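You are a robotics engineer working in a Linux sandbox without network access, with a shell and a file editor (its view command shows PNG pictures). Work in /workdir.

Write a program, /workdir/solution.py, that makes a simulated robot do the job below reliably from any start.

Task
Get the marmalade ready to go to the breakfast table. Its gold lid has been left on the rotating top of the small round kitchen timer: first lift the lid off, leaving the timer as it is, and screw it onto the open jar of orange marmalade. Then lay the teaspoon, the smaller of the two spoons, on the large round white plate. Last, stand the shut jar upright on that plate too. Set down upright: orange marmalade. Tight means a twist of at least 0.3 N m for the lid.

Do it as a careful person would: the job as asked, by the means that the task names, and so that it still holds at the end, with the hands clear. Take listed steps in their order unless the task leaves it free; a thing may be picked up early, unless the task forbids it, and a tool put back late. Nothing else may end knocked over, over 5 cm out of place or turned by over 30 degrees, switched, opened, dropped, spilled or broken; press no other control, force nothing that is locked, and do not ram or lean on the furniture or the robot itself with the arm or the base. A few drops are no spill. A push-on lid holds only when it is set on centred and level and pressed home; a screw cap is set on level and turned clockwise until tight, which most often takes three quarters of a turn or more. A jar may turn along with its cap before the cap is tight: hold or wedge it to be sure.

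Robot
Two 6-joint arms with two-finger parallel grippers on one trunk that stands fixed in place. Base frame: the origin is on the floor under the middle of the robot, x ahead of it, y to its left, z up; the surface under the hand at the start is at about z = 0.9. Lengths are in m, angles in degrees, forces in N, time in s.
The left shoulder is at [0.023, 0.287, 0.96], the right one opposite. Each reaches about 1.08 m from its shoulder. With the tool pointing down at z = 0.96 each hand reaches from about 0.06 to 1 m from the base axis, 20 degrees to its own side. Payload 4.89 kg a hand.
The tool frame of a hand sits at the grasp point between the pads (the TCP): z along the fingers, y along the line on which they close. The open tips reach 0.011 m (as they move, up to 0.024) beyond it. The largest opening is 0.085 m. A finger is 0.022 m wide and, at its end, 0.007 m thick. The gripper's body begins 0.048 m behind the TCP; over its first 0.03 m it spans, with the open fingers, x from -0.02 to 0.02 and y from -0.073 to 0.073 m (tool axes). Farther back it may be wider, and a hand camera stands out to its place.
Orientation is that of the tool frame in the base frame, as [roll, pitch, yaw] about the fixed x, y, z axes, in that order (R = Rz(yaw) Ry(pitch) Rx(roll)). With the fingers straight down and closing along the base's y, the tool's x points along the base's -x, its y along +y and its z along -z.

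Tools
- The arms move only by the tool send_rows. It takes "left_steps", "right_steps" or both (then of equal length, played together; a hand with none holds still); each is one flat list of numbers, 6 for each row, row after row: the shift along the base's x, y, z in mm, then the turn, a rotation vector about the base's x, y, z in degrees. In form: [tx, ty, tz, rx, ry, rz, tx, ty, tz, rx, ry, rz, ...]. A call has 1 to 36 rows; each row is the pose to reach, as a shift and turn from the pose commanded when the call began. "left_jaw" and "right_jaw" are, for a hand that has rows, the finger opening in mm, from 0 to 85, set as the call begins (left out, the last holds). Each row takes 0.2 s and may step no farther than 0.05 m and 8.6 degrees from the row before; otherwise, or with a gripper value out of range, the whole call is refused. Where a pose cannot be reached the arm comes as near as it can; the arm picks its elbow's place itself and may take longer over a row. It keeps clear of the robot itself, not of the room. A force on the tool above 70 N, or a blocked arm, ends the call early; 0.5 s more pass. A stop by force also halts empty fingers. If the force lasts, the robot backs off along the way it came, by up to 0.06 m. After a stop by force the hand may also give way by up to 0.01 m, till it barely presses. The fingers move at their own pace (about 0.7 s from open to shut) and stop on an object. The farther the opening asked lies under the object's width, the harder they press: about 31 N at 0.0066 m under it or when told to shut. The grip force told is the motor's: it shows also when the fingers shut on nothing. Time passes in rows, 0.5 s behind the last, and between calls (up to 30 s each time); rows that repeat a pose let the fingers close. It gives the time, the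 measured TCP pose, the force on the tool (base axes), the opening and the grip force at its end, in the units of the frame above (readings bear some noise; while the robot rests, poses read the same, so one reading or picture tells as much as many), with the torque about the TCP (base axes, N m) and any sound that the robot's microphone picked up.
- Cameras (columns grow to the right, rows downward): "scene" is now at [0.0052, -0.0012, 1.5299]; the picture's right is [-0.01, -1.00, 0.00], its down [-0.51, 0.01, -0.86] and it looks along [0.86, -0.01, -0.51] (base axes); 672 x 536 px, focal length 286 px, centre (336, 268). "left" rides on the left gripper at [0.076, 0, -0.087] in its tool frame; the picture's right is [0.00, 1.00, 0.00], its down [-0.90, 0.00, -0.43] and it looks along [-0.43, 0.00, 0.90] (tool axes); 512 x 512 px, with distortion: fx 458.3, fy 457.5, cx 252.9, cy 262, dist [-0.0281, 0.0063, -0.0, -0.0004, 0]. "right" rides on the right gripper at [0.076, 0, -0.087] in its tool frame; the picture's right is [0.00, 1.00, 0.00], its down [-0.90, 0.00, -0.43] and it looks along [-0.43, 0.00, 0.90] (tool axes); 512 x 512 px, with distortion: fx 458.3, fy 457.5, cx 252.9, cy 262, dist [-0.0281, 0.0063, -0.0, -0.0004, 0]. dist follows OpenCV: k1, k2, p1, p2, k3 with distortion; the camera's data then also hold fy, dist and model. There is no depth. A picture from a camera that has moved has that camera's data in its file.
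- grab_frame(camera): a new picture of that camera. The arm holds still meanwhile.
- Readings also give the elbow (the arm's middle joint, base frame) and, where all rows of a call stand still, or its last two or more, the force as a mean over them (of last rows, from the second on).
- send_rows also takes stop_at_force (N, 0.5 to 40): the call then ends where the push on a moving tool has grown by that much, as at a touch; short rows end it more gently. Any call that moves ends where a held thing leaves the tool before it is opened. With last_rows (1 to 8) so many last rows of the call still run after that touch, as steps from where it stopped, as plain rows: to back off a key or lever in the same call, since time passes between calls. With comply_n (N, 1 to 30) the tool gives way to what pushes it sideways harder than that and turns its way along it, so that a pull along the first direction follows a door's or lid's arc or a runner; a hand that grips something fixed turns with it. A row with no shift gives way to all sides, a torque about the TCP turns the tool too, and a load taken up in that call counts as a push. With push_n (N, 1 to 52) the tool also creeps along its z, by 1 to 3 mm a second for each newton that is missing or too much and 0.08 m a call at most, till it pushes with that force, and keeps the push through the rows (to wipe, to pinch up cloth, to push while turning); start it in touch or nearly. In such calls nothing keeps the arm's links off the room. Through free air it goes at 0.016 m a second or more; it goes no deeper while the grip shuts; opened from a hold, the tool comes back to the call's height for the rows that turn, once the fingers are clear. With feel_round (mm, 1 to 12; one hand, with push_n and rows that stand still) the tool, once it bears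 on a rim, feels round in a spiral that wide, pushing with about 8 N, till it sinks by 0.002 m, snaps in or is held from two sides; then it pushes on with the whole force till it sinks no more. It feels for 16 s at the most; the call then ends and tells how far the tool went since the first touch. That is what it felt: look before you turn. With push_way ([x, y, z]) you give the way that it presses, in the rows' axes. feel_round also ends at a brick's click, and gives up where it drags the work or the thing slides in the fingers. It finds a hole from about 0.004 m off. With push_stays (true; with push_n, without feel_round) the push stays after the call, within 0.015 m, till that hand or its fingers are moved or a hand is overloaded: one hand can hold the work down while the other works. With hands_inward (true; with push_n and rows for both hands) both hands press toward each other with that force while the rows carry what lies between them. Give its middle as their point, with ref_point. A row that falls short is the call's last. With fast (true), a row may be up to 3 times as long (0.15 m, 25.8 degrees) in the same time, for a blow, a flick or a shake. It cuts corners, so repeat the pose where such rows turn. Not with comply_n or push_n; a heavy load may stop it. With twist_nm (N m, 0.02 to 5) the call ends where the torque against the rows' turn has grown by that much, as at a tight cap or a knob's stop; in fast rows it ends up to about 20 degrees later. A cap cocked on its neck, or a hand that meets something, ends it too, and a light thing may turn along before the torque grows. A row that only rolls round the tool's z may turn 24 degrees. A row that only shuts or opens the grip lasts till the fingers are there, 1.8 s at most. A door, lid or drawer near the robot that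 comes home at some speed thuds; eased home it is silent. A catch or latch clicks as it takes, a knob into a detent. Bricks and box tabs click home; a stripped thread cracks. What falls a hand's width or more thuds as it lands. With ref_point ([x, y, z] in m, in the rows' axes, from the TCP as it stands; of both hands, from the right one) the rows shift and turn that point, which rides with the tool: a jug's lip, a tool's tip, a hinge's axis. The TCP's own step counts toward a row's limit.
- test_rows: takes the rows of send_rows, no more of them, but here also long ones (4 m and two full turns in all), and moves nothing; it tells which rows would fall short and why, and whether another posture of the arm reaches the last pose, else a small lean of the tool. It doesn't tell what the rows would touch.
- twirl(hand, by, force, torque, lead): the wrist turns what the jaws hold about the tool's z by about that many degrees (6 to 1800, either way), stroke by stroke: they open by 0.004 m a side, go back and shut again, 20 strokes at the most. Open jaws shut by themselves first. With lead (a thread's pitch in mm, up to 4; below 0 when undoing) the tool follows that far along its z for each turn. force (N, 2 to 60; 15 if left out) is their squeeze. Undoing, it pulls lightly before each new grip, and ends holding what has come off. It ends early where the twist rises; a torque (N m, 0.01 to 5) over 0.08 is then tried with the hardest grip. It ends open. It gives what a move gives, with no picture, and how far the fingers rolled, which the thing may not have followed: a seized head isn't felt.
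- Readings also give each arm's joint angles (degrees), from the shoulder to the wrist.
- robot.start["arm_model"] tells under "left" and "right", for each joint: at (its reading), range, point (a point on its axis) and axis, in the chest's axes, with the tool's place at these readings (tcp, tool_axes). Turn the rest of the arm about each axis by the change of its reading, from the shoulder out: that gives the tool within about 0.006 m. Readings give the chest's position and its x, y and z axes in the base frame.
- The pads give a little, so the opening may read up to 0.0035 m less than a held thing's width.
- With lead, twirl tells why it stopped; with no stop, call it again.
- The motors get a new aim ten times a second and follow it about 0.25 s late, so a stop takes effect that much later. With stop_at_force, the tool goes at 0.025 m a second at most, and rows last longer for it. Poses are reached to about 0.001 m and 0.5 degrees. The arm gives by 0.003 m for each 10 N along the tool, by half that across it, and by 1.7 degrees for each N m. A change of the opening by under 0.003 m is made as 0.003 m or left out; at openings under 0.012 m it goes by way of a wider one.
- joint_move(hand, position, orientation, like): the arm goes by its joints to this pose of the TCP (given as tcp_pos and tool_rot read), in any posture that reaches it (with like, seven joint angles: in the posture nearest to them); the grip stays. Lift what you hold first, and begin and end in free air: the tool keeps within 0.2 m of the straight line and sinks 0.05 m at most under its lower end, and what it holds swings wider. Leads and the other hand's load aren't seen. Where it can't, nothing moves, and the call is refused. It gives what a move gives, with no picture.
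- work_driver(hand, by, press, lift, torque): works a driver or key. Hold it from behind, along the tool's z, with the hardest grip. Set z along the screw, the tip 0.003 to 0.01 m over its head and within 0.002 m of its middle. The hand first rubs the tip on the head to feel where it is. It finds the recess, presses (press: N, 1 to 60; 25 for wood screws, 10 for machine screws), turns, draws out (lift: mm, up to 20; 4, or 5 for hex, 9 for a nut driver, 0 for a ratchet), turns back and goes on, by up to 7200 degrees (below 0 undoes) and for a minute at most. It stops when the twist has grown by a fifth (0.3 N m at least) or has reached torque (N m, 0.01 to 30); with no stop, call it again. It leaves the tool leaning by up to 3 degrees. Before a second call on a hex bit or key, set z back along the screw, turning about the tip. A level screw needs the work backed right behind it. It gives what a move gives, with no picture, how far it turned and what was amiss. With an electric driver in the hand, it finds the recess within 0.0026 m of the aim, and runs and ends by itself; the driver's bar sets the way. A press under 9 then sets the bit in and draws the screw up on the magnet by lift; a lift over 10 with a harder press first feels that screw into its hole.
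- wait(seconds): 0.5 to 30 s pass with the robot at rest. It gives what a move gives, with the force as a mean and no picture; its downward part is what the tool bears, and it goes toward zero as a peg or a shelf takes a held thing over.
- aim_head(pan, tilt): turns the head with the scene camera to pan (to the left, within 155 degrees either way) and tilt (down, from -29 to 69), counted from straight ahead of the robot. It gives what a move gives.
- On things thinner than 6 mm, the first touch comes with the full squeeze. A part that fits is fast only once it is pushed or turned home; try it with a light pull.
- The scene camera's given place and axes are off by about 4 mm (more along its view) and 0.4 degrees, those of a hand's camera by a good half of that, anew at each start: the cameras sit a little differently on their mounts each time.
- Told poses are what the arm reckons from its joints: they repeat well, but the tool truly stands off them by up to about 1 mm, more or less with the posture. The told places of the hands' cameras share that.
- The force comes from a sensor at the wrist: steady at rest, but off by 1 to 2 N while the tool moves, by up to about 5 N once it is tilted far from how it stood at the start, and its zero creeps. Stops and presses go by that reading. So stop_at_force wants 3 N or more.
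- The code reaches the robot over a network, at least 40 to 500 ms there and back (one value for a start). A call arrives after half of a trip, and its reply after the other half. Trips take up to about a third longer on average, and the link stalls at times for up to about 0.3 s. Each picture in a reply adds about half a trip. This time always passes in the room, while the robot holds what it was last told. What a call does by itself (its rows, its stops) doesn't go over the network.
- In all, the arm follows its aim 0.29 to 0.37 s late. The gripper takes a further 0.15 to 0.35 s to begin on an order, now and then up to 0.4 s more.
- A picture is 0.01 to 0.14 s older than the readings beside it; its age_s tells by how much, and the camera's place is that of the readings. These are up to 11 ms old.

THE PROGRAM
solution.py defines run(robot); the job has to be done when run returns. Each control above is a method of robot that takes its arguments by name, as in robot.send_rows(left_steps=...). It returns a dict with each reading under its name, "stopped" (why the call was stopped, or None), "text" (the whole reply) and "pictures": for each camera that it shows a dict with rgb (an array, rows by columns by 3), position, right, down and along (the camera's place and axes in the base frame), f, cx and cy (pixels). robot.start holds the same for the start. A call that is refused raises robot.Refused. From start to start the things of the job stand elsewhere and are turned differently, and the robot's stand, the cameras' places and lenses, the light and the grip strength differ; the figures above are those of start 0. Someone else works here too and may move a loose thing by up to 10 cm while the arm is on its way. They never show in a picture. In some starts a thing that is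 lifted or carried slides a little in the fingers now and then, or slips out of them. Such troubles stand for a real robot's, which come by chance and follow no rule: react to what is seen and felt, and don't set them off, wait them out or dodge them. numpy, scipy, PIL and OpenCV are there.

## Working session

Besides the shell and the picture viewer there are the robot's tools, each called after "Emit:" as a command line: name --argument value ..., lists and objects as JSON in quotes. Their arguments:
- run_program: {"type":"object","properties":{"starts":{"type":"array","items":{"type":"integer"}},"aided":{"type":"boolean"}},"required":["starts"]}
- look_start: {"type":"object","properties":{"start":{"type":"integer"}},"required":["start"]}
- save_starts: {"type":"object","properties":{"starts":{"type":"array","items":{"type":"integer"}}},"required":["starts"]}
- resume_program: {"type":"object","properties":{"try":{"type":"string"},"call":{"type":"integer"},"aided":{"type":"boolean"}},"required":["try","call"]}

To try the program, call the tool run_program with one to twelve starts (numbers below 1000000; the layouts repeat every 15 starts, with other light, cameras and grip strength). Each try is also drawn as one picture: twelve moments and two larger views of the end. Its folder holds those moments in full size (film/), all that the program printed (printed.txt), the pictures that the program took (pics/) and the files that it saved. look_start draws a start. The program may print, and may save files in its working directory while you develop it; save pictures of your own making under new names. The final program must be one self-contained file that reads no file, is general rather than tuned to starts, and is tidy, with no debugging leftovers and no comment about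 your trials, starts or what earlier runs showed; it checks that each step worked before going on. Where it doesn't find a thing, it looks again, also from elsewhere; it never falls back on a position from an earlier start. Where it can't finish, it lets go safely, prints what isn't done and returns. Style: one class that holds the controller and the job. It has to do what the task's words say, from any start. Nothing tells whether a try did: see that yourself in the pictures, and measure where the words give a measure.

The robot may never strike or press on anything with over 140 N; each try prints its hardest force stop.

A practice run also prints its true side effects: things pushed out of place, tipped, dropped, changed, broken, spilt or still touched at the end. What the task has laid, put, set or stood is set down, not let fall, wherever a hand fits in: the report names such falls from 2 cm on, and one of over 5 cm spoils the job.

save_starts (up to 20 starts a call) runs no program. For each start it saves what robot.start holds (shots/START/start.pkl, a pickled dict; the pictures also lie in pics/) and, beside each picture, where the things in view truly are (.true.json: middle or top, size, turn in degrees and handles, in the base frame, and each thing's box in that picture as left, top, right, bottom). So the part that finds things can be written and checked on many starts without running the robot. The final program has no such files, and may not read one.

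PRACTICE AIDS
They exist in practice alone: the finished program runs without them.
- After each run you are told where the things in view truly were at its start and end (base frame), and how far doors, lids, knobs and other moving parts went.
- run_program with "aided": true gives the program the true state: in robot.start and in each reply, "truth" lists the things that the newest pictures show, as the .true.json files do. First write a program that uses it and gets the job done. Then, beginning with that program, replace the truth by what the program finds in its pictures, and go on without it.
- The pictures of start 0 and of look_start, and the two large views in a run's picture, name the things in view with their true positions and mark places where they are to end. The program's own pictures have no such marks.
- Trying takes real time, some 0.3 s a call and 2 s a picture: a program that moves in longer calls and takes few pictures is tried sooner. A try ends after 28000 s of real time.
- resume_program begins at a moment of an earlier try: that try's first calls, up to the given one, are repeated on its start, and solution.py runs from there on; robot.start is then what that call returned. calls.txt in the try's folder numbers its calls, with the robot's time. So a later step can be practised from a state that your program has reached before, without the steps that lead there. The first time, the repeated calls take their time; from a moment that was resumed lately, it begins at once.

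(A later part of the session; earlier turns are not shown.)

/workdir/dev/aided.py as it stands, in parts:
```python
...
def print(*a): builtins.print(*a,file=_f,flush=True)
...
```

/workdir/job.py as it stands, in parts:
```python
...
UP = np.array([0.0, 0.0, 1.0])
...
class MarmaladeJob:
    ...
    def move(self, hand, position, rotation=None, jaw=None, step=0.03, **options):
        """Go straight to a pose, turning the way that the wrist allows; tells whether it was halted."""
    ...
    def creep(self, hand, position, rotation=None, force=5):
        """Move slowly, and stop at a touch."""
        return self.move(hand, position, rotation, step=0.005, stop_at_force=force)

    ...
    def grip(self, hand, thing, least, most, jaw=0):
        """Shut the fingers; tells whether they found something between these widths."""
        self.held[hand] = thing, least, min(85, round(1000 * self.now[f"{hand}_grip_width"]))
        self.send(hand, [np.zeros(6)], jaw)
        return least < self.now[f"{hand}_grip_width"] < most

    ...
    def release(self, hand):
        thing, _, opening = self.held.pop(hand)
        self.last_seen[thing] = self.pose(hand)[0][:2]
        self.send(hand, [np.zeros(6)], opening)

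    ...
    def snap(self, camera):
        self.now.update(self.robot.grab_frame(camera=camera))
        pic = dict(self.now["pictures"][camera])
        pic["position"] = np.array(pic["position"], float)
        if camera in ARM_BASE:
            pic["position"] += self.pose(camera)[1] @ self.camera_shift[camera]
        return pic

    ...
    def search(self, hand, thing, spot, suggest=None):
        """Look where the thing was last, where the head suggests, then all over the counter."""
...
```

```bash
cd /workdir && ls runs | tail -20; cat dev/x6.py; cat dev/harness.py; cat dev/e_fj.py; cat dev/build.sh
```

```text
019_start47
020_start47
021_start47
022_start47
023_start53
024_start47
025_start47
026_start53
027_start76
027_start78
027_start80
027_start82
027_start84
027_start86
028_start88
028_start89
028_start90
028_start92
028_start94
028_start96
_drops = [2]
_sop = MarmaladeJob.set_on_plate
def _sop2(self, hand, offset, pose_over, force):
    if hand == 'left' and _drops[0] > 0:
        _drops[0] -= 1
        rng = np.random.default_rng(); fwd = _drops[0] == 0; r = rng.uniform(0.09, 0.13) if fwd else rng.uniform(0.138, 0.158)
        start, end = self.aim[hand][0][:2], self.plate + offset
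        pts = start + np.linspace(0, 1, 400)[:, None] * (end - start)
        p = pts[np.argmin(abs(np.linalg.norm(pts - self.plate, axis=1) - r))]
        if self.creep(hand, *pose_over(p), force=6): return False
        if fwd:
            pos, rot = self.aim[hand]
            self.move(hand, pos + 0.01 * UP, turn(32 * at(unit(yaw_of(rot) + 90), 0)) @ rot)
        self.send(hand, [np.zeros(6)] * 2, 75)
        self.send(hand, [np.zeros(6)] * 2)
        self.held[hand] = ("jar", 1, 85)
        _p('DROP', round(r, 3))
        return False
    return _sop(self, hand, offset, pose_over, force)
MarmaladeJob.set_on_plate = _sop2
_fj = MarmaladeJob.find_jar
def _fj2(self):
    t, a = _fj(self)
    c, l = np.array(_truth['orange marmalade jar']['centre']), np.array(_truth['lid']['centre'])
    ta = (l - c) / np.linalg.norm(l - c)
    _p('JARFIT tilt', _truth['lid'].get('tilt'), 'top', _fmt(l + .007 * ta), 'err', np.round(1000 * (t - l - .007 * ta), 1), round(np.degrees(np.arccos(min(1, a @ ta))), 1))
    return t, a
MarmaladeJob.find_jar = _fj2


# ======== dev harness ========
import pickle, sys, time, traceback, functools
_T = open('trace.txt', 'w')
def _p(*a): print(*a, file=_T, flush=True)
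def _fmt(v):
    if isinstance(v, np.ndarray): return str(np.round(v, 4).tolist())
    if isinstance(v, dict): return 'pic'
    if isinstance(v, (tuple, list)): return '(' + ','.join(_fmt(x) for x in v) + ')'
    if isinstance(v, float): return f'{v:.4f}'
    return 'fn' if callable(v) else str(v)
_truth, _log, _depth = {}, [], [0]
class _Proxy:
    def __init__(s, r): s.r = r; s.start = r.start; s.Refused = r.Refused; s.note(r.start); s.n = 0; s.now = dict(r.start)
    def note(s, r):
        for x in r.get('truth') or []:
            if x['name'] in ('mug', 'dial') or 'drawer' in x['name'] or 'door' in x['name']: continue
            o = _truth.get(x['name'])
            if o and np.linalg.norm(np.subtract(o['centre'], x['centre'])) > 0.002 and x['name'] != 'dial': _p('      truth', x['name'], x['centre'], 'yaw', x.get('yaw'), 'tilt', x.get('tilt'))
            elif not o and x['name'] in ('orange marmalade jar', 'teaspoon', 'dinner plate', 'lid', 'spoon', 'fork'): _p('      truth0', x['name'], x['centre'], x.get('yaw'))
            _truth[x['name']] = x
    def __getattr__(s, name):
        def call(**kw):
            r = getattr(s.r, name)(**kw); s.n += 1; s.note(r); s.now.update(r)
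            if name == 'send_rows':
                h = 'left' if 'left_steps' in kw else 'right'
                ex = {k: v for k, v in kw.items() if not k.endswith('steps')}
                if r['stopped'] or 'short' in r['text'] or 'feel_round' in ex or ('push_n' in ex and r[h+'_moment'][2] > 0.15) or (ex and len(kw[h+'_steps']) == 6 and 'push_n' not in ex):
                    _p(f'    #{s.n} t{r["time"]} {h} {ex} tcp', r[h+'_tcp_pos'], 'w', r[h+'_grip_width'], 'F', r[h+'_contact_force'], 'Mz', r[h+'_moment'][2], 'STOP ' + r['stopped'].replace('the force on the tool changed by as much as was asked', 'TOUCH').split(';')[0] if r['stopped'] else '', [l for l in r['text'].split('\n') if 'short' in l or 'feel' in l or 'sound' in l.lower() or 'felt' in l] or '')
                elif 'sound' in r['text'].lower() or 'microphone' in r['text'].lower(): _p(f'    #{s.n}', [l for l in r['text'].split('\n') if 'sound' in l.lower() or 'microphone' in l.lower()])
            if name == 'grab_frame':
                tag = '<'.join(f.name for f in traceback.extract_stack()[::-1] if f.name not in ('call', 'snap', 'inner', 'persist', 'run', '<lambda>', 'places', '<listcomp>'))
                tag = '<'.join(tag.split('<')[:3])
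                _log.append(dict(tag=tag, shift=_jobs[0].camera_shift['left'].copy(), n=s.n, cam=kw['camera'], pic=r['pictures'][kw['camera']], truth=dict(_truth), now={k: v for k, v in s.now.items() if k not in ('pictures', 'truth', 'arm_model', 'text')}))
            return r
        return call
def _wrap(owner, name, setter):
    f = owner[name] if isinstance(owner, dict) else getattr(owner, name)
    def inner(*a, **k):
        v = f(*a, **k); _p(f'#{_px[0].n} pic{len(_log)-1} {name}', '->', _fmt(v)); return v
    setter(name, inner)
_px = [None]
for _n in ('spot_mouth', 'spot_lid', 'fit_jar', 'spot_plate', 'spot_spoon', 'find_spoons'): _wrap(globals(), _n, globals().__setitem__)
for _n in ('pinpoint', 'still_there', 'hold_jar', 'set_lid_on', 'tighten_lid', 'spoon_step', 'pick_spoon', 'jar_step', 'pick_jar', 'find_jar', 'jar_spot', 'move_jar_aside', 'plate_moved', 'bring_jar_back', 'set_on_plate'):
    _wrap(MarmaladeJob, _n, lambda n, f: setattr(MarmaladeJob, n, f))
_fa = fit_arcs
def fit_arcs(*a, **k):
    v = _fa(*a, **k); print(f'{v[1]:.2f}', end=' ', file=_T); return v
_jobs = []
_init = MarmaladeJob.__init__
def _i2(self, r): _init(self, r); _jobs.append(self)
MarmaladeJob.__init__ = _i2
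def _main(robot): MarmaladeJob(robot).run()
def run(robot):
    _px[0] = _Proxy(robot)
    try: _main(_px[0])
    finally: pickle.dump(_log, open('log.pkl', 'wb'))
import sys,time,glob,pickle; sys.path.insert(0,'/workdir'); sys.path.insert(0,'/workdir/dev')
from job import *
import job
from multiprocessing import Pool
if not hasattr(job,'fit_jar'): exec(open('/workdir/dev/fitjar.py').read())
for a in sys.argv[2:]: exec(a)
def sets(pat):
    out=[]
    for d in sorted(sum((glob.glob('/workdir/runs/'+p) for p in pat.split(',')),[])):
        try: L=pickle.load(open(d+'/log.pkl','rb'))
        except Exception: continue
        V=[e for e in L if e['tag'].startswith(('look<views','look<_main'))]
        for i in range(0,len(V)-2,3):
            T=V[i+2]['truth']; c,l=np.array(T['orange marmalade jar']['centre']),np.array(T['lid']['centre'])
            if c[2]<0: continue
            a=(l-c)/np.linalg.norm(l-c)
            if T['lid'].get('tilt',0)==0: a=UP
            for e in V[i:i+3]: e['pic']['position']=np.array(e['pic']['position'])
            out.append((d[-11:],i//3,[e['pic'] for e in V[i:i+3]],l+.007*a,a))
    return out
S=sets(sys.argv[1])
def one(k):
    d,i,pics,top,a=S[k]; t=time.time()
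    t1,a1,s1=fit_jar(pics[:1],top[:2]+(.02,-.03),.14)
    t3,a3,s3=fit_jar(pics,t1[:2],.06)
    ang=lambda u,v: np.degrees(np.arccos(np.clip(u@v,-1,1)))
    return f"{d} {i:2d} tilt {ang(a,UP):3.0f} z{top[2]:.3f} | 1v {np.round(1000*(t1-top))} {ang(a1,a):4.1f} s{s1:.2f} | 3v {np.round(1000*(t3-top),1)} {ang(a3,a):4.1f} s{s3:.2f} {time.time()-t:.1f}s"
if __name__=='__main__':
    with Pool(2) as P:
        for r in P.map(one,range(len(S))): print(r)
#!/bin/bash
cd /workdir
if [ "$1" = final ]; then cp job.py solution.py; else cat job.py dev/harness.py $2 > solution.py; fi
python3 -c "import ast;ast.parse(open('solution.py').read())"
```

```bash
cd /workdir && d=$(ls -d runs/028_*94*); ls $d $d/film; cat $d/printed.txt | tail -30; grep -E "DROP|JARFIT|short|limit" $d/trace.txt
```

```text
runs/028_start94:
calls.txt
film
film.png
log.pkl
pics
printed.txt
solution.py
trace.txt

runs/028_start94/film:
00_0s.png
01_45s.png
02_112s.png
03_180s.png
04_255s.png
05_353s.png
06_476s.png
07_537s.png
08_617s.png
09_672s.png
10_778s.png
11_889s.png
Not done: the jar is not standing on the plate beside the teaspoon (the teaspoon was not found).
JARFIT tilt 0 top [0.594, -0.023, 1.007] err [ 0.8 -0.2 -0.5] 0.0
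DROP 0.139
JARFIT tilt 90 top [0.566, 0.0217, 0.936] err [-0.7  1.5  0.3] 0.4
JARFIT tilt 90 top [0.567, 0.0279, 0.936] err [ 0.1  0.7 -0.5] 0.5
JARFIT tilt 0 top [0.593, -0.025, 1.007] err [ 0.3  0.5 -0.5] 0.0
DROP 0.102
JARFIT tilt 90 top [0.556, -0.0649, 0.936] err [120.  -13.   -0.9] 169.4
JARFIT tilt 90 top [0.556, -0.0667, 0.936] err [-0.   1.  -0.9] 1.0
JARFIT tilt 0 top [0.59, -0.026, 1.007] err [ 0.5 -0.2 -0.5] 0.0
    #299 t699.6 left {'left_jaw': 85} tcp [0.7848, 0.0283, 1.1725] w 0.0853 F [0.4, 0.3, 0.2] Mz -0.02  ['left hand out of reach, approached as far as the arm can: row 7 (row 7: joint 3 at its end (1 is at the shoulder); short by 0.004 m and 7.0 degrees)']
JARFIT tilt 0 top [0.841, -0.025, 1.013] err [ 0.1  0.7 -0.5] 0.0
```

```bash
cd /workdir && d=runs/028_start94; tail -60 $d/trace.txt | cut -c1-220
```

```text
#310 pic102 find_spoons -> ()
#310 pic102 spot_spoon -> None
#312 pic103 find_spoons -> ()
#312 pic103 spot_spoon -> None
#314 pic104 find_spoons -> ()
#314 pic104 spot_spoon -> None
#316 pic105 find_spoons -> ()
#316 pic105 spot_spoon -> None
#318 pic106 find_spoons -> ()
#318 pic106 spot_spoon -> None
#320 pic107 find_spoons -> ()
#320 pic107 spot_spoon -> None
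#322 pic108 find_spoons -> ()
#322 pic108 spot_spoon -> None
#324 pic109 find_spoons -> ()
#324 pic109 spot_spoon -> None
#326 pic110 find_spoons -> ()
#326 pic110 spot_spoon -> None
#328 pic111 find_spoons -> ((0.9327,[0.3838, -0.0691],170.0000),(0.8903,[0.8557, 0.4232],200.0000),(0.7638,[0.3248, -0.058],353.0000))
#330 pic112 find_spoons -> ((0.6326,[0.8736, 0.4231],17.0000))
#330 pic112 spot_spoon -> None
#332 pic113 find_spoons -> ((0.5531,[0.4917, -0.0366],268.0000))
#332 pic113 spot_spoon -> None
#334 pic114 find_spoons -> ()
#334 pic114 spot_spoon -> None
#336 pic115 find_spoons -> ()
#336 pic115 spot_spoon -> None
#338 pic116 find_spoons -> ()
#338 pic116 spot_spoon -> None
#340 pic117 find_spoons -> ()
#340 pic117 spot_spoon -> None
#342 pic118 find_spoons -> ()
#342 pic118 spot_spoon -> None
#344 pic119 find_spoons -> ()
#344 pic119 spot_spoon -> None
#346 pic120 find_spoons -> ((0.6053,[0.878, 0.4259],16.0000))
#346 pic120 spot_spoon -> [0.878, 0.4259, 16.0]
#348 pic121 find_spoons -> ()
#348 pic121 spot_spoon -> None
#350 pic122 find_spoons -> ()
#350 pic122 spot_spoon -> None
#352 pic123 find_spoons -> ((0.9252,[0.3832, -0.069],170.0000),(0.8936,[0.856, 0.422],201.0000),(0.7562,[0.326, -0.0581],353.0000))
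#354 pic124 find_spoons -> ((0.5970,[0.8459, 0.3382],343.0000))
#354 pic124 spot_spoon -> None
#356 pic125 find_spoons -> ()
#356 pic125 spot_spoon -> None
#358 pic126 find_spoons -> ()
#358 pic126 spot_spoon -> None
#360 pic127 find_spoons -> ()
#360 pic127 spot_spoon -> None
#362 pic128 find_spoons -> ()
#362 pic128 spot_spoon -> None
#364 pic129 find_spoons -> ()
#364 pic129 spot_spoon -> None
#366 pic130 find_spoons -> ()
#366 pic130 spot_spoon -> None
#368 pic131 find_spoons -> ()
#368 pic131 spot_spoon -> None
#370 pic132 find_spoons -> ((0.8040,[0.8345, 0.4142],195.0000),(0.6081,[0.8196, 0.3462],163.0000))
#370 pic132 spot_spoon -> None
```

View /workdir/runs/028_start94/film.png

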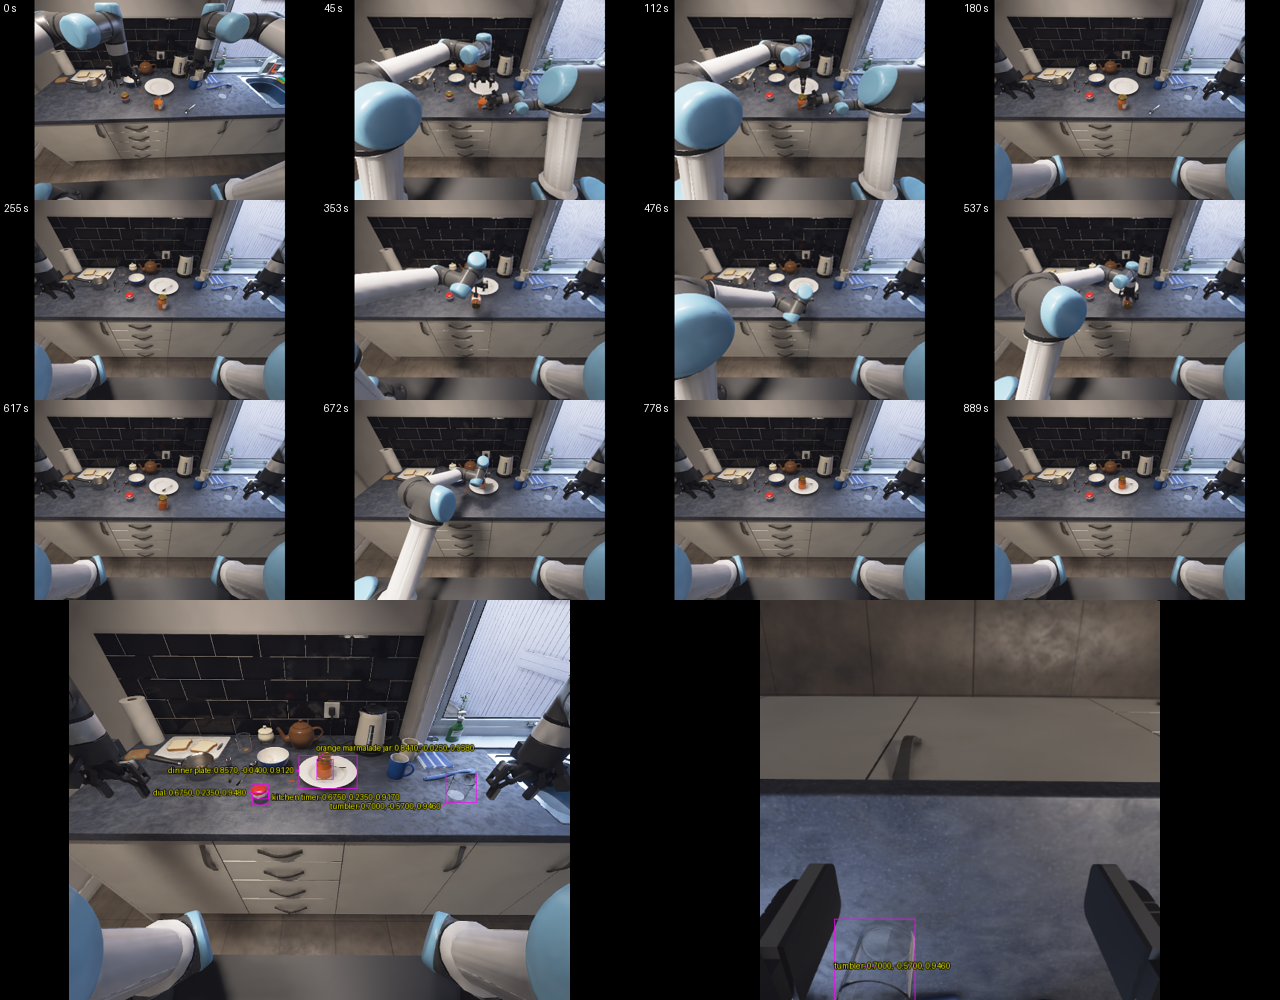

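```bash
cd /workdir && d=runs/028_start94; grep -nE "truth.*(teaspoon|plate)|jar_spot|spot_spoon -> \[|set_on_plate|pic(8[0-9]|9[0-9]) find_spoons" $d/trace.txt | cut -c1-200 | head -80; ls $d/pics | sed -n 85,102p
```

```text
2:      truth0 teaspoon [0.57, -0.265, 0.907] 134.0
3:      truth0 dinner plate [0.85, -0.04, 0.912] -90.0
38:#89 pic23 spot_spoon -> [0.5681, -0.2643, 135.0]
40:#91 pic24 spot_spoon -> [0.5693, -0.263, 135.0]
44:      truth teaspoon [0.571, -0.265, 0.948] yaw 134.0 tilt 1
45:      truth teaspoon [0.713, -0.154, 0.949] yaw 135.0 tilt 1
46:      truth teaspoon [0.819, -0.072, 0.948] yaw 135.0 tilt 2
49:      truth teaspoon [0.819, -0.072, 0.915] yaw 135.0 tilt 2
53:      truth teaspoon [0.821, -0.069, 0.913] yaw 136.0 tilt 18
55:#104 pic27 set_on_plate -> True
62:#113 pic31 spot_spoon -> [0.8224, -0.0666, 136.0]
63:#113 pic31 jar_spot -> [0.8632, -0.0143]
74:#128 pic39 spot_spoon -> [0.822, -0.0678, 136.0]
75:#128 pic39 jar_spot -> [0.8688, -0.02]
141:#200 pic63 spot_spoon -> [0.8216, -0.0674, 135.0]
142:#200 pic63 jar_spot -> [0.8688, -0.02]
208:#275 pic88 find_spoons -> ((1.2953,[0.8221, -0.0678],136.0000))
209:#275 pic88 spot_spoon -> [0.8221, -0.0678, 136.0]
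210:#275 pic88 jar_spot -> [0.8661, -0.018]
217:      truth teaspoon [0.826, -0.069, 0.913] yaw 136.0 tilt 18
218:      truth dinner plate [0.855, -0.04, 0.912] yaw -90.0 tilt 0
221:      truth teaspoon [0.891, -0.061, 0.918] yaw 86.0 tilt 19
222:      truth dinner plate [0.857, -0.04, 0.912] yaw -90.0 tilt 0
234:#286 pic91 set_on_plate -> True
245:#304 pic99 find_spoons -> ()
286:#346 pic120 spot_spoon -> [0.878, 0.4259, 16.0]
155_left.json
155_left.png
157_left.json
157_left.png
168_scene.json
168_scene.png
170_left.json
170_left.png
171_scene.json
171_scene.png
173_left.json
173_left.png
175_left.json
175_left.png
177_left.json
177_left.png
179_left.json
179_left.png
```

```bash
cd /workdir && d=runs/028_start94; sed -n 195,246p $d/trace.txt | cut -c1-260
```

```text
#256 pic80 jar_step -> False
      truth orange marmalade jar [0.59, -0.026, 0.952] yaw 102.0 tilt 1
      truth lid [0.591, -0.026, 1.0] yaw -30.0 tilt 1
    #257 t604.7 left {'stop_at_force': 7} tcp [0.5941, -0.0224, 0.952] w 0.0713 F [-2.7, 1.1, -5.7] Mz 0.29 STOP stopped in row 18 (left hand): TOUCH 
    #258 t606.2 left {'left_jaw': 85} tcp [0.5941, -0.0225, 0.9521] w 0.0853 F [-2.4, 1.0, -2.3] Mz 0.29  
0.03 0.73 0.18 0.16 #262 pic81 spot_plate -> [0.86, -0.035]
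0.61 0.61 0.06 0.03 #264 pic82 spot_plate -> [0.8501, -0.04]
0.74 0.74 0.06 0.11 #265 pic83 spot_plate -> [0.8609, -0.035]
#265 pic83 plate_moved -> False
#267 pic84 fit_jar -> ([0.5919, -0.0267, 1.0057],[0.0697, -0.002, 0.9976],1.6148134)
#273 pic87 fit_jar -> ([0.591, -0.0267, 1.0071],[0.0284, -0.048, 0.9984],1.524496)
0.77 #273 pic87 find_jar -> ([0.5905, -0.0262, 1.0065],[0.0, 0.0, 1.0])
JARFIT tilt 0 top [0.59, -0.026, 1.007] err [ 0.5 -0.2 -0.5] 0.0
#275 pic88 find_spoons -> ((1.2953,[0.8221, -0.0678],136.0000))
#275 pic88 spot_spoon -> [0.8221, -0.0678, 136.0]
#275 pic88 jar_spot -> [0.8661, -0.018]
0.71 #277 pic89 still_there -> True
    #279 t653.6 left {'left_jaw': 61} tcp [0.5879, -0.0263, 0.9728] w 0.0705 F [-0.2, -0.9, 1.5] Mz -0.03  
      truth orange marmalade jar [0.591, -0.026, 0.97] yaw 103.0 tilt 0
      truth lid [0.591, -0.026, 1.018] yaw -30.0 tilt 0
#280 pic89 pick_jar -> True
      truth orange marmalade jar [0.749, -0.022, 0.976] yaw 101.0 tilt 65
      truth teaspoon [0.826, -0.069, 0.913] yaw 136.0 tilt 18
      truth dinner plate [0.855, -0.04, 0.912] yaw -90.0 tilt 0
      truth lid [0.792, -0.017, 0.997] yaw -49.0 tilt 65
      truth orange marmalade jar [0.862, -0.019, 0.966] yaw 105.0 tilt 22
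      truth teaspoon [0.891, -0.061, 0.918] yaw 86.0 tilt 19
      truth dinner plate [0.857, -0.04, 0.912] yaw -90.0 tilt 0
      truth lid [0.879, -0.014, 1.011] yaw -29.0 tilt 22
0.59 0.59 0.17 0.19 #283 pic90 spot_plate -> [0.8659, -0.035]
#283 pic90 plate_moved -> False
      truth orange marmalade jar [0.862, -0.019, 0.964] yaw 105.0 tilt 21
      truth lid [0.879, -0.014, 1.008] yaw -29.0 tilt 21
    #284 t672.1 left {'stop_at_force': 7} tcp [0.8665, -0.0181, 1.0039] w 0.0673 F [-0.8, 0.4, -0.8] Mz -0.09 STOP stopped in row 5 (left hand): TOUCH 
0.60 0.60 0.17 0.19 #285 pic91 spot_plate -> [0.8659, -0.035]
#285 pic91 plate_moved -> False
      truth orange marmalade jar [0.841, -0.025, 0.958] yaw 102.0 tilt 0
      truth lid [0.841, -0.025, 1.006] yaw -30.0 tilt 0
    #286 t674.2 left {'left_jaw': 85} tcp [0.8665, -0.0181, 1.0039] w 0.0853 F [-0.6, 0.7, 1.0] Mz -0.09  
#286 pic91 set_on_plate -> True
#286 pic91 jar_step -> False
0.03 0.68 0.21 0.18 #289 pic92 spot_plate -> [0.8658, -0.035]
0.62 0.61 0.04 0.05 #291 pic93 spot_plate -> [0.8567, -0.0401]
0.68 0.68 0.21 0.17 #292 pic94 spot_plate -> [0.8666, -0.035]
#292 pic94 plate_moved -> False
#294 pic95 fit_jar -> ([0.8414, -0.025, 1.0127],[0.0152, -0.0404, 0.9991],1.932318)
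    #299 t699.6 left {'left_jaw': 85} tcp [0.7848, 0.0283, 1.1725] w 0.0853 F [0.4, 0.3, 0.2] Mz -0.02  ['left hand out of reach, approached as far as the arm can: row 7 (row 7: joint 3 at its end (1 is at the shoulder); short by 0.004 m and 7.0 degrees)']
#302 pic98 fit_jar -> ([0.8415, -0.0248, 1.0127],[0.0251, -0.0296, 0.9992],1.7815711)
0.72 #302 pic98 find_jar -> ([0.8411, -0.0243, 1.0125],[0.0, 0.0, 1.0])
JARFIT tilt 0 top [0.841, -0.025, 1.013] err [ 0.1  0.7 -0.5] 0.0
#304 pic99 find_spoons -> ()
#304 pic99 spot_spoon -> None
```

```bash
cd /workdir; for d in runs/01[345]_* runs/02[78]_*; do echo -n "$d: "; grep -B3 -E "pick_jar -> " $d/trace.txt | grep -E "marmalade jar|pick_jar" | sed -E 's/.*jar \[[^,]*, [^,]*, ([0-9.]*)\].*tilt ([0-9]*)/\1t\2/; s/.*pick_jar -> (.).*/\1;/' | tr '\n' ' '; echo; done
```

```text
runs/013_start1: 0.985t0 T; 
runs/013_start13: 0.986t0 T; 
runs/013_start14: 0.985t0 T; 
runs/013_start2: 0.985t0 T; 
runs/013_start3: 0.986t0 T; 
runs/013_start5: 0.963t0 T; 0.953t3 F; 0.984t0 T; 
runs/013_start6: 0.985t0 T; 
runs/013_start9: 0.986t0 T; 
runs/014_start15: 0.985t0 T; 
runs/014_start19: 0.985t0 T; 
runs/014_start22: 0.986t0 T; 
runs/014_start23: 0.985t0 T; 0.985t0 T; 
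runs/014_start25: 0.985t0 T; 
runs/014_start26: 0.985t0 T; 
runs/014_start27: 0.985t0 T; 
runs/014_start31: 0.984t0 T; 
runs/014_start33: 0.985t0 T; 
runs/014_start36: 0.985t0 T; 
runs/014_start39: 0.985t0 T; 
runs/014_start44: 0.985t0 T; 
runs/015_start45: 0.985t0 T; 
runs/015_start47: 0.985t0 T; 
runs/015_start50: 0.963t0 T; 0.985t0 T; 
runs/015_start53: 0.985t0 T; 
runs/015_start57: 0.985t0 T; 
runs/015_start58: 0.985t0 T; 
runs/015_start61: 0.986t0 T; 
runs/015_start63: 0.985t0 T; 
runs/015_start66: 0.986t0 T; 
runs/015_start70: 0.985t0 T; 
runs/015_start71: 0.985t0 T; 
runs/015_start74: 0.985t0 T; 0.985t0 T; 
runs/027_start76: 0.985t0 T; 0.986t0 T; 0.985t0 T; 
runs/027_start78: 0.984t0 T; 0.985t0 T; 0.985t0 T; 
runs/027_start80: 0.964t0 T; 0.985t0 T; 0.985t0 T; 0.985t0 T; 
runs/027_start82: 0.985t0 T; 0.983t0 T; 0.985t0 T; 
runs/027_start84: 0.985t0 T; 0.982t1 T; 0.985t0 T; 
runs/027_start86: 0.984t0 T; 0.986t0 T; 0.985t0 T; 
runs/028_start88: 0.985t0 T; 0.985t0 T; 0.985t0 T; 
runs/028_start89: 0.985t0 T; 0.985t0 T; 0.985t0 T; 
runs/028_start90: 0.985t0 T; 
runs/028_start92: 0.985t0 T; 0.986t0 T; 0.985t0 T; 
runs/028_start94: 0.985t0 T; 0.985t0 T; 0.97t0 T; 
runs/028_start96: 0.985t0 T; 0.985t0 T; 0.985t0 T; 
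```

```bash
cd /workdir && for d in runs/013_start5 runs/015_start50 runs/027_start80 runs/027_start84; do echo == $d; grep -B5 -A12 -m1 -E "pick_jar -> " $d/trace.txt | cut -c1-230 | grep -v "truth lid"; done; sed -n 275,288p runs/028_start94/calls.txt | cut -c1-250
```

```text
== runs/013_start5
#96 pic24 find_jar -> [0.4846, -0.0846, 1.0065]
0.64 #98 pic25 still_there -> True
    #100 t197.2 left {'left_jaw': 65} tcp [0.4832, -0.0804, 0.9707] w 0.0704 F [-0.4, 0.3, 1.1] Mz 0.02  
      truth orange marmalade jar [0.485, -0.084, 0.963] yaw -122.0 tilt 0
#101 pic25 pick_jar -> True
      truth orange marmalade jar [0.487, 0.013, 0.962] yaw -122.0 tilt 0
      truth orange marmalade jar [0.487, 0.013, 0.952] yaw -122.0 tilt 0
    #103 t206.5 left {'stop_at_force': 7} tcp [0.4854, 0.0168, 0.9708] w 0.0704 F [0.0, 0.5, -4.9] Mz 0.03 STOP stopped in row 9 (left hand): TOUCH 
    #104 t207.8 left {'left_jaw': 85} tcp [0.4854, 0.0168, 0.9709] w 0.0848 F [-0.2, 0.3, -1.7] Mz 0.01  
#106 pic25 move_jar_aside -> None
#106 pic25 pick_spoon -> False
#106 pic25 spoon_step -> False
0.99 0.99 0.40 0.23 #108 pic26 spot_plate -> [0.7525, -0.0408]
0.87 0.88 0.07 0.07 #110 pic27 spot_plate -> [0.7508, -0.0425]
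#112 pic28 find_spoons -> ((1.1582,[0.5653, -0.108],271.0000))
== runs/015_start50
#99 pic26 find_jar -> [0.4832, -0.0838, 1.0065]
0.63 #101 pic27 still_there -> True
    #103 t211.2 left {'left_jaw': 65} tcp [0.481, -0.0808, 0.9695] w 0.0703 F [-1.8, 1.2, -0.1] Mz 0.09  
      truth orange marmalade jar [0.484, -0.083, 0.963] yaw -121.0 tilt 0
#104 pic27 pick_jar -> True
      truth orange marmalade jar [0.486, 0.014, 0.964] yaw -121.0 tilt 0
      truth orange marmalade jar [0.486, 0.014, 0.952] yaw -121.0 tilt 0
    #106 t220.9 left {'stop_at_force': 7} tcp [0.4834, 0.0167, 0.9697] w 0.0703 F [-2.9, 0.3, -3.7] Mz 0.2 STOP stopped in row 10 (left hand): TOUCH 
    #107 t222.3 left {'left_jaw': 85} tcp [0.4834, 0.0167, 0.9697] w 0.0851 F [-2.4, 0.6, -0.5] Mz 0.16  
#109 pic27 move_jar_aside -> None
#109 pic27 pick_spoon -> False
#109 pic27 spoon_step -> False
0.82 0.82 0.24 0.16 #111 pic28 spot_plate -> [0.7483, -0.0508]
0.53 0.53 0.03 0.02 #113 pic29 spot_plate -> [0.7499, -0.0424]
0.82 0.82 0.13 0.13 #114 pic30 spot_plate -> [0.7483, -0.0508]
== runs/027_start80
JARFIT tilt 0 top [0.484, -0.084, 1.007] err [ 0.5 -0.1 -0.5] 0.0
0.62 #103 pic29 still_there -> True
    #105 t224.9 left {'left_jaw': 61} tcp [0.4823, -0.0805, 0.9703] w 0.0703 F [-1.7, 0.0, -1.6] Mz -0.01  
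      truth orange marmalade jar [0.486, -0.084, 0.964] yaw -122.0 tilt 0
#106 pic29 pick_jar -> True
      truth orange marmalade jar [0.488, 0.013, 0.963] yaw -122.0 tilt 0
      truth orange marmalade jar [0.488, 0.014, 0.952] yaw -122.0 tilt 0
    #108 t234.6 left {'stop_at_force': 7} tcp [0.485, 0.0172, 0.9706] w 0.0703 F [-1.1, 1.1, -6.0] Mz 0.01 STOP stopped in row 9 (left hand): TOUCH 
    #109 t236.2 left {'left_jaw': 85} tcp [0.485, 0.0172, 0.9706] w 0.0851 F [-1.4, 1.2, -2.3] Mz 0.03  
#111 pic29 move_jar_aside -> None
#111 pic29 pick_spoon -> False
#111 pic29 spoon_step -> False
0.65 0.65 0.22 0.16 #113 pic30 spot_plate -> [0.7609, -0.0325]
0.54 0.54 0.02 0.02 #115 pic31 spot_plate -> [0.7467, -0.0433]
0.65 0.65 0.08 0.08 #116 pic32 spot_plate -> [0.7609, -0.0326]
== runs/027_start84
#147 pic45 jar_spot -> [0.8027, -0.0295]
0.73 #149 pic46 still_there -> True
    #151 t314.7 left {'left_jaw': 61} tcp [0.5383, 0.014, 0.9697] w 0.0716 F [3.4, -2.5, 1.0] Mz 0.05  
      truth orange marmalade jar [0.544, 0.013, 0.985] yaw -70.0 tilt 0
#152 pic46 pick_jar -> True
      truth orange marmalade jar [0.673, -0.008, 0.985] yaw -70.0 tilt 0
      truth orange marmalade jar [0.681, -0.008, 0.975] yaw -68.0 tilt 8
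DROP 0.124
#155 pic46 jar_step -> False
    #156 t328.2 left {'left_jaw': 85} tcp [0.6676, -0.0075, 1.0033] w 0.0852 F [3.5, -1.1, 0.2] Mz -0.01  
0.05 0.69 0.19 0.20 #159 pic47 spot_plate -> [0.7916, -0.04]
0.35 0.35 0.05 0.04 #161 pic48 spot_plate -> [0.7883, -0.0499]
0.67 0.67 0.13 0.11 #162 pic49 spot_plate -> [0.7916, -0.0392]
#162 pic49 plate_moved -> False
#164 pic50 fit_jar -> ([0.6883, -0.0115, 1.0297],[0.1762, -0.0631, 0.9823],1.8283801)
275 642.0 s grab_frame
276 646.0 s send_rows
277 646.4 s grab_frame
278 652.1 s send_rows
279 653.6 s send_rows
280 656.3 s send_rows
281 664.4 s send_rows
282 669.6 s send_rows
283 670.0 s grab_frame
284 672.1 s send_rows
285 672.4 s grab_frame
286 674.2 s send_rows
287 676.8 s send_rows
288 682.5 s send_rows
```

```bash
cd /workdir && python3 - <<'E'
import glob,re
for d in sorted(glob.glob('runs/01[345]_*')+glob.glob('runs/02[78]_*')):
    L=open(d+'/trace.txt').read().split('\n'); out=[]; on=False
    for l in L:
        if 'pick_jar -> True' in l: on=True; out.append('|')
        elif on:
            m=re.search(r'marmalade jar \[([^,]*), ([^,]*), ([^\]]*)\].*tilt (\d+)',l)
            if m: out.append(f"{m[1]}/{m[3]}t{m[4]}")
            if 'TOUCH' in l: out.append('T'+re.search(r'tcp \[[^,]*, [^,]*, ([^\]]*)\] w ([0-9.]*)',l).expand(r'\1w\2'))
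            if 'DROP' in l: out.append('DROP'); on=False
            if "'left_jaw': 85" in l: on=False
    print(d[5:], ' '.join(out))
E
```

```text
013_start1 | 0.774/0.985t0 0.823/0.985t0 0.823/0.958t0 T0.9758w0.0709 0.823/0.988t0 0.816/0.988t0 0.821/0.988t0 0.821/0.958t0 T0.9758w0.0709 0.821/0.988t0 0.815/0.988t0 0.821/0.988t0 0.821/0.958t0 T0.9759w0.0709 0.821/0.988t1 0.816/0.988t1 0.822/0.988t1 0.822/0.958t1 T0.9762w0.0709 0.822/0.988t1 0.818/0.988t1 0.822/0.988t1 0.822/0.958t1 T0.9761w0.0709 0.822/0.988t1 0.816/0.989t1 0.817/0.958t1 T0.9772w0.0699
013_start13 | 0.689/0.985t0 0.817/0.983t0 0.817/0.958t0 T0.9783w0.0712 0.817/0.986t0 0.81/0.986t0 0.816/0.986t0 0.816/0.958t0 T0.9782w0.0712 0.817/0.984t0 0.811/0.984t0 0.817/0.984t0 0.816/0.958t0 T0.9796w0.0705 0.816/0.984t0 0.81/0.984t1 0.815/0.984t1 0.815/0.958t0 T0.9798w0.0705 0.816/0.984t0 0.811/0.984t0 0.816/0.984t0 0.811/0.984t0 0.811/0.958t0 T0.9796w0.0705
013_start14 | 0.751/0.985t0 0.894/0.985t0 0.894/0.958t0 T0.9763w0.0707 0.893/0.988t0 0.882/0.987t1 0.891/0.988t1 0.891/0.958t1 T0.9766w0.0707
013_start2 | 0.75/0.986t0 0.866/0.985t0 0.866/0.958t0 T0.9761w0.0714 0.866/0.988t0 0.857/0.988t0 0.862/0.988t0 0.862/0.958t0 T0.9761w0.0714
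013_start3 | 0.73/0.986t0 0.816/0.984t1 0.812/0.984t1 0.812/0.958t1 T0.9783w0.07 0.812/0.986t1 0.82/0.986t0 0.813/0.986t0 0.813/0.958t0 T0.978w0.07
013_start5 | 0.487/0.962t0 0.487/0.952t0 T0.9708w0.0704 | 0.664/0.984t0 0.771/0.984t0 0.771/0.958t0 T0.98w0.07 0.771/0.983t0 0.767/0.984t1 0.768/0.984t1 0.768/0.958t0 T0.9801w0.07 0.769/0.984t0 0.769/0.984t0 0.769/0.984t0 0.769/0.958t0 T0.9797w0.07 0.768/0.984t0 0.768/0.984t0 0.769/0.984t0 0.769/0.958t0 T0.9798w0.07 0.769/0.984t0 0.769/0.984t0 0.77/0.984t0 0.77/0.958t0 T0.9798w0.07 0.77/0.984t0 0.769/0.984t1 0.769/0.958t0 T0.9799w0.07
013_start6 | 0.751/0.985t0 0.869/0.985t0 0.87/0.958t0 T0.976w0.0695 0.87/0.984t2 0.862/0.984t2 0.868/0.984t2 0.868/0.958t2 T0.9806w0.0693 0.867/0.984t2 0.86/0.984t2 0.867/0.984t2 0.867/0.958t1 T0.9806w0.0693 0.867/0.984t1 0.861/0.984t1 0.867/0.984t1 0.867/0.958t1 T0.9803w0.0693 0.867/0.984t1 0.861/0.984t1 0.867/0.984t1 0.867/0.958t1 T0.9803w0.0693 0.867/0.984t1 0.862/0.985t1 0.862/0.958t1 T0.9801w0.0693
013_start9 | 0.719/0.985t0 0.806/0.985t0 0.806/0.958t0 T0.9769w0.0716 0.808/0.987t0 0.813/0.987t1 0.809/0.987t1 0.809/0.958t0 T0.9769w0.0716 0.809/0.988t1 0.805/0.987t1 0.809/0.988t1 0.808/0.958t0 T0.982w0.0716 0.809/0.982t0 0.805/0.982t0 0.805/0.958t0 T0.9819w0.0716
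014_start15 | 0.778/0.985t0 0.868/0.985t0 0.867/0.958t0 T0.9751w0.0707
014_start19 | 0.772/0.985t0 0.872/0.985t0 0.872/0.958t0 T0.9766w0.0693
014_start22 | 0.641/0.985t0 0.736/0.985t0 0.736/0.958t0 T0.9758w0.0717
014_start23 | 0.623/0.952t0 T1.0051w0.0651 | 0.799/0.985t0 0.872/0.985t0 0.872/0.958t0 T0.9777w0.0707
014_start25 | 0.675/0.985t0 0.767/0.985t0 0.768/0.958t0 T0.9762w0.0697
014_start26 | 0.753/0.985t0 0.817/0.985t0 0.817/0.958t0 T0.9761w0.0705
014_start27 | 0.755/0.985t0 0.864/0.985t0 0.864/0.958t0 T0.9768w0.0696
014_start31 | 0.775/0.985t0 0.824/0.985t0 0.824/0.958t0 T0.9767w0.0713
014_start33 | 0.73/0.985t0 0.821/0.985t0 0.821/0.958t0 T0.976w0.0707
014_start36 | 0.75/0.985t0 0.873/0.986t0 0.874/0.958t0 T0.9758w0.0696
014_start39 | 0.72/0.985t0 0.807/0.985t0 0.807/0.958t0 T0.9761w0.0716
014_start44 | 0.753/0.985t0 0.898/0.985t0 0.898/0.958t0 T0.9762w0.0708
015_start45 | 0.794/0.964t24
015_start47 | 0.752/0.984t0 0.864/0.985t0 0.864/0.958t0 T0.9764w0.0717
015_start50 | 0.486/0.964t0 0.486/0.952t0 T0.9697w0.0703 | 0.663/0.985t0 0.771/0.986t0 0.771/0.958t0 T0.979w0.0711
015_start53 | 0.76/0.985t0 0.867/0.985t0 0.868/0.958t0 T0.9762w0.0711
015_start57 | 0.755/0.985t0 0.87/0.985t0 0.87/0.958t0 T0.9764w0.0701
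015_start58 | 0.688/0.985t0 0.816/0.985t0 0.816/0.958t0 T0.9766w0.0716
015_start61 | 0.777/0.985t0 0.826/0.985t0 0.827/0.958t0 T0.9766w0.0709
015_start63 | 0.728/0.985t0 0.815/0.985t0 0.816/0.958t0 T0.9763w0.0708
015_start66 | 0.751/0.981t4 0.876/0.981t4 0.875/0.959t3 T0.9816w0.0692 0.879/0.958t0
015_start70 | 0.676/0.985t0 0.769/0.985t0 0.77/0.958t0 T0.9761w0.0696
015_start71 | 0.753/0.985t0 0.817/0.985t0 0.817/0.958t0 T0.9765w0.0695
015_start74 | 0.605/0.952t1 T1.0055w0.0661 | 0.785/0.984t0 0.894/0.985t0 0.894/0.958t0 T0.9775w0.0692
027_start76 | 0.702/0.985t0 0.76/0.958t0 DROP | 0.751/0.986t0 0.758/0.961t9 DROP | 0.775/0.985t0 0.82/0.985t0 0.82/0.958t0 T0.9791w0.0696
027_start78 | 0.677/0.985t0 0.685/0.975t8 DROP | 0.74/0.982t4 0.758/0.961t10 DROP | 0.734/0.984t1 0.815/0.984t1 0.816/0.958t0 T0.9807w0.069
027_start80 | 0.488/0.963t0 0.488/0.952t0 T0.9706w0.0703 | 0.642/0.985t0 0.65/0.973t8 DROP | 0.648/0.985t0 0.695/0.962t14 DROP | 0.666/0.986t0 0.787/0.986t0 0.788/0.958t0 T0.9785w0.0707
027_start82 | 0.516/0.951t0 T1.0049w0.0728 0.518/0.951t0 T1.0026w0.062 | 0.619/0.984t0 0.632/0.972t8 DROP | 0.656/0.984t0 0.733/0.984t0 0.733/0.958t0 T0.9798w0.0716
027_start84 | 0.673/0.985t0 0.681/0.975t8 DROP | 0.725/0.982t1 0.735/0.982t1 0.742/0.961t9 DROP | 0.727/0.985t0 0.806/0.983t0 0.806/0.958t0 T0.9806w0.0704
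027_start86 | 0.726/0.984t0 0.747/0.961t10 DROP | 0.719/0.985t0 0.739/0.963t20 DROP | 0.761/0.985t0 0.81/0.985t0 0.811/0.958t0 T0.9789w0.0705
028_start88 | 0.661/0.985t0 0.575/0.936t90 DROP | 0.685/0.985t0 0.699/0.985t0 0.688/0.996t32 0.564/0.936t90 0.564/0.936t90 DROP | 0.685/0.985t0 0.814/0.985t0 0.814/0.958t0 T0.9794w0.0708
028_start89 | 0.724/0.985t0 0.639/0.936t90 DROP | 0.749/0.982t1 0.773/0.982t1 0.76/0.994t31 0.639/0.936t90 0.639/0.936t90 DROP | 0.748/0.985t0 0.898/0.979t7 0.898/0.96t6 T0.9876w0.0692 0.905/0.958t0
028_start90 | 0.709/0.984t0 0.623/0.936t90 DROP
028_start92 | 0.699/0.985t0 0.611/0.936t90 DROP | 0.748/0.986t0 0.763/0.985t0 0.751/0.997t32 0.745/0.974t8 DROP | 0.759/0.984t0 0.871/0.985t0 0.871/0.958t0 T0.9792w0.0703
028_start94 | 0.717/0.986t0 0.62/0.936t90 0.621/0.936t90 DROP | 0.753/0.985t0 0.742/0.995t29 0.612/0.936t90 0.612/0.936t90 DROP | 0.749/0.976t65 0.862/0.966t22 0.862/0.964t21 T1.0039w0.0673 0.841/0.958t0
028_start96 | 0.707/0.984t0 0.607/0.936t90 0.607/0.936t90 DROP | 0.733/0.985t0 0.722/0.997t32 0.607/0.936t90 0.607/0.936t90 DROP | 0.746/0.986t0 0.865/0.985t0 0.865/0.958t0 T0.9787w0.0716
```

```bash
cd /workdir
cat > dev/x7.py <<'E'
_tj = MarmaladeJob.take_jar
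def s_ref(self): self.snap('left')
def s_slid(self): self.snap('left')
def s_later(self): self.snap('left')
def _tj2(self, grip):
    ok = _tj(self, grip)
    if ok:
        s_ref(self)
        for dz in (0.005, 0.01, 0.015):
            self.release('left'); self.move('left', grip + dz * UP); self.grip('left', 'jar', 0.067, 0.076, jaw=61); s_slid(self)
        self.release('left'); ok = _tj(self, grip); s_ref(self)
    return ok
MarmaladeJob.take_jar = _tj2
_sop = MarmaladeJob.set_on_plate
def _sop2(self, hand, offset, pose_over, force):
    if hand == 'left':
        s_later(self)
        start, end = self.aim[hand][0][:2], self.plate + offset
        pts = start + np.linspace(0, 1, 400)[:, None] * (end - start)
        for r in (0.18, 0.1):
            p = pts[np.argmin(abs(np.linalg.norm(pts - self.plate, axis=1) - r))]
            if self.creep(hand, *pose_over(p), force=6): return False
            s_later(self)
    return _sop(self, hand, offset, pose_over, force)
MarmaladeJob.set_on_plate = _sop2
E
dev/build.sh dev dev/x7.py
```

```text
(no output)
```

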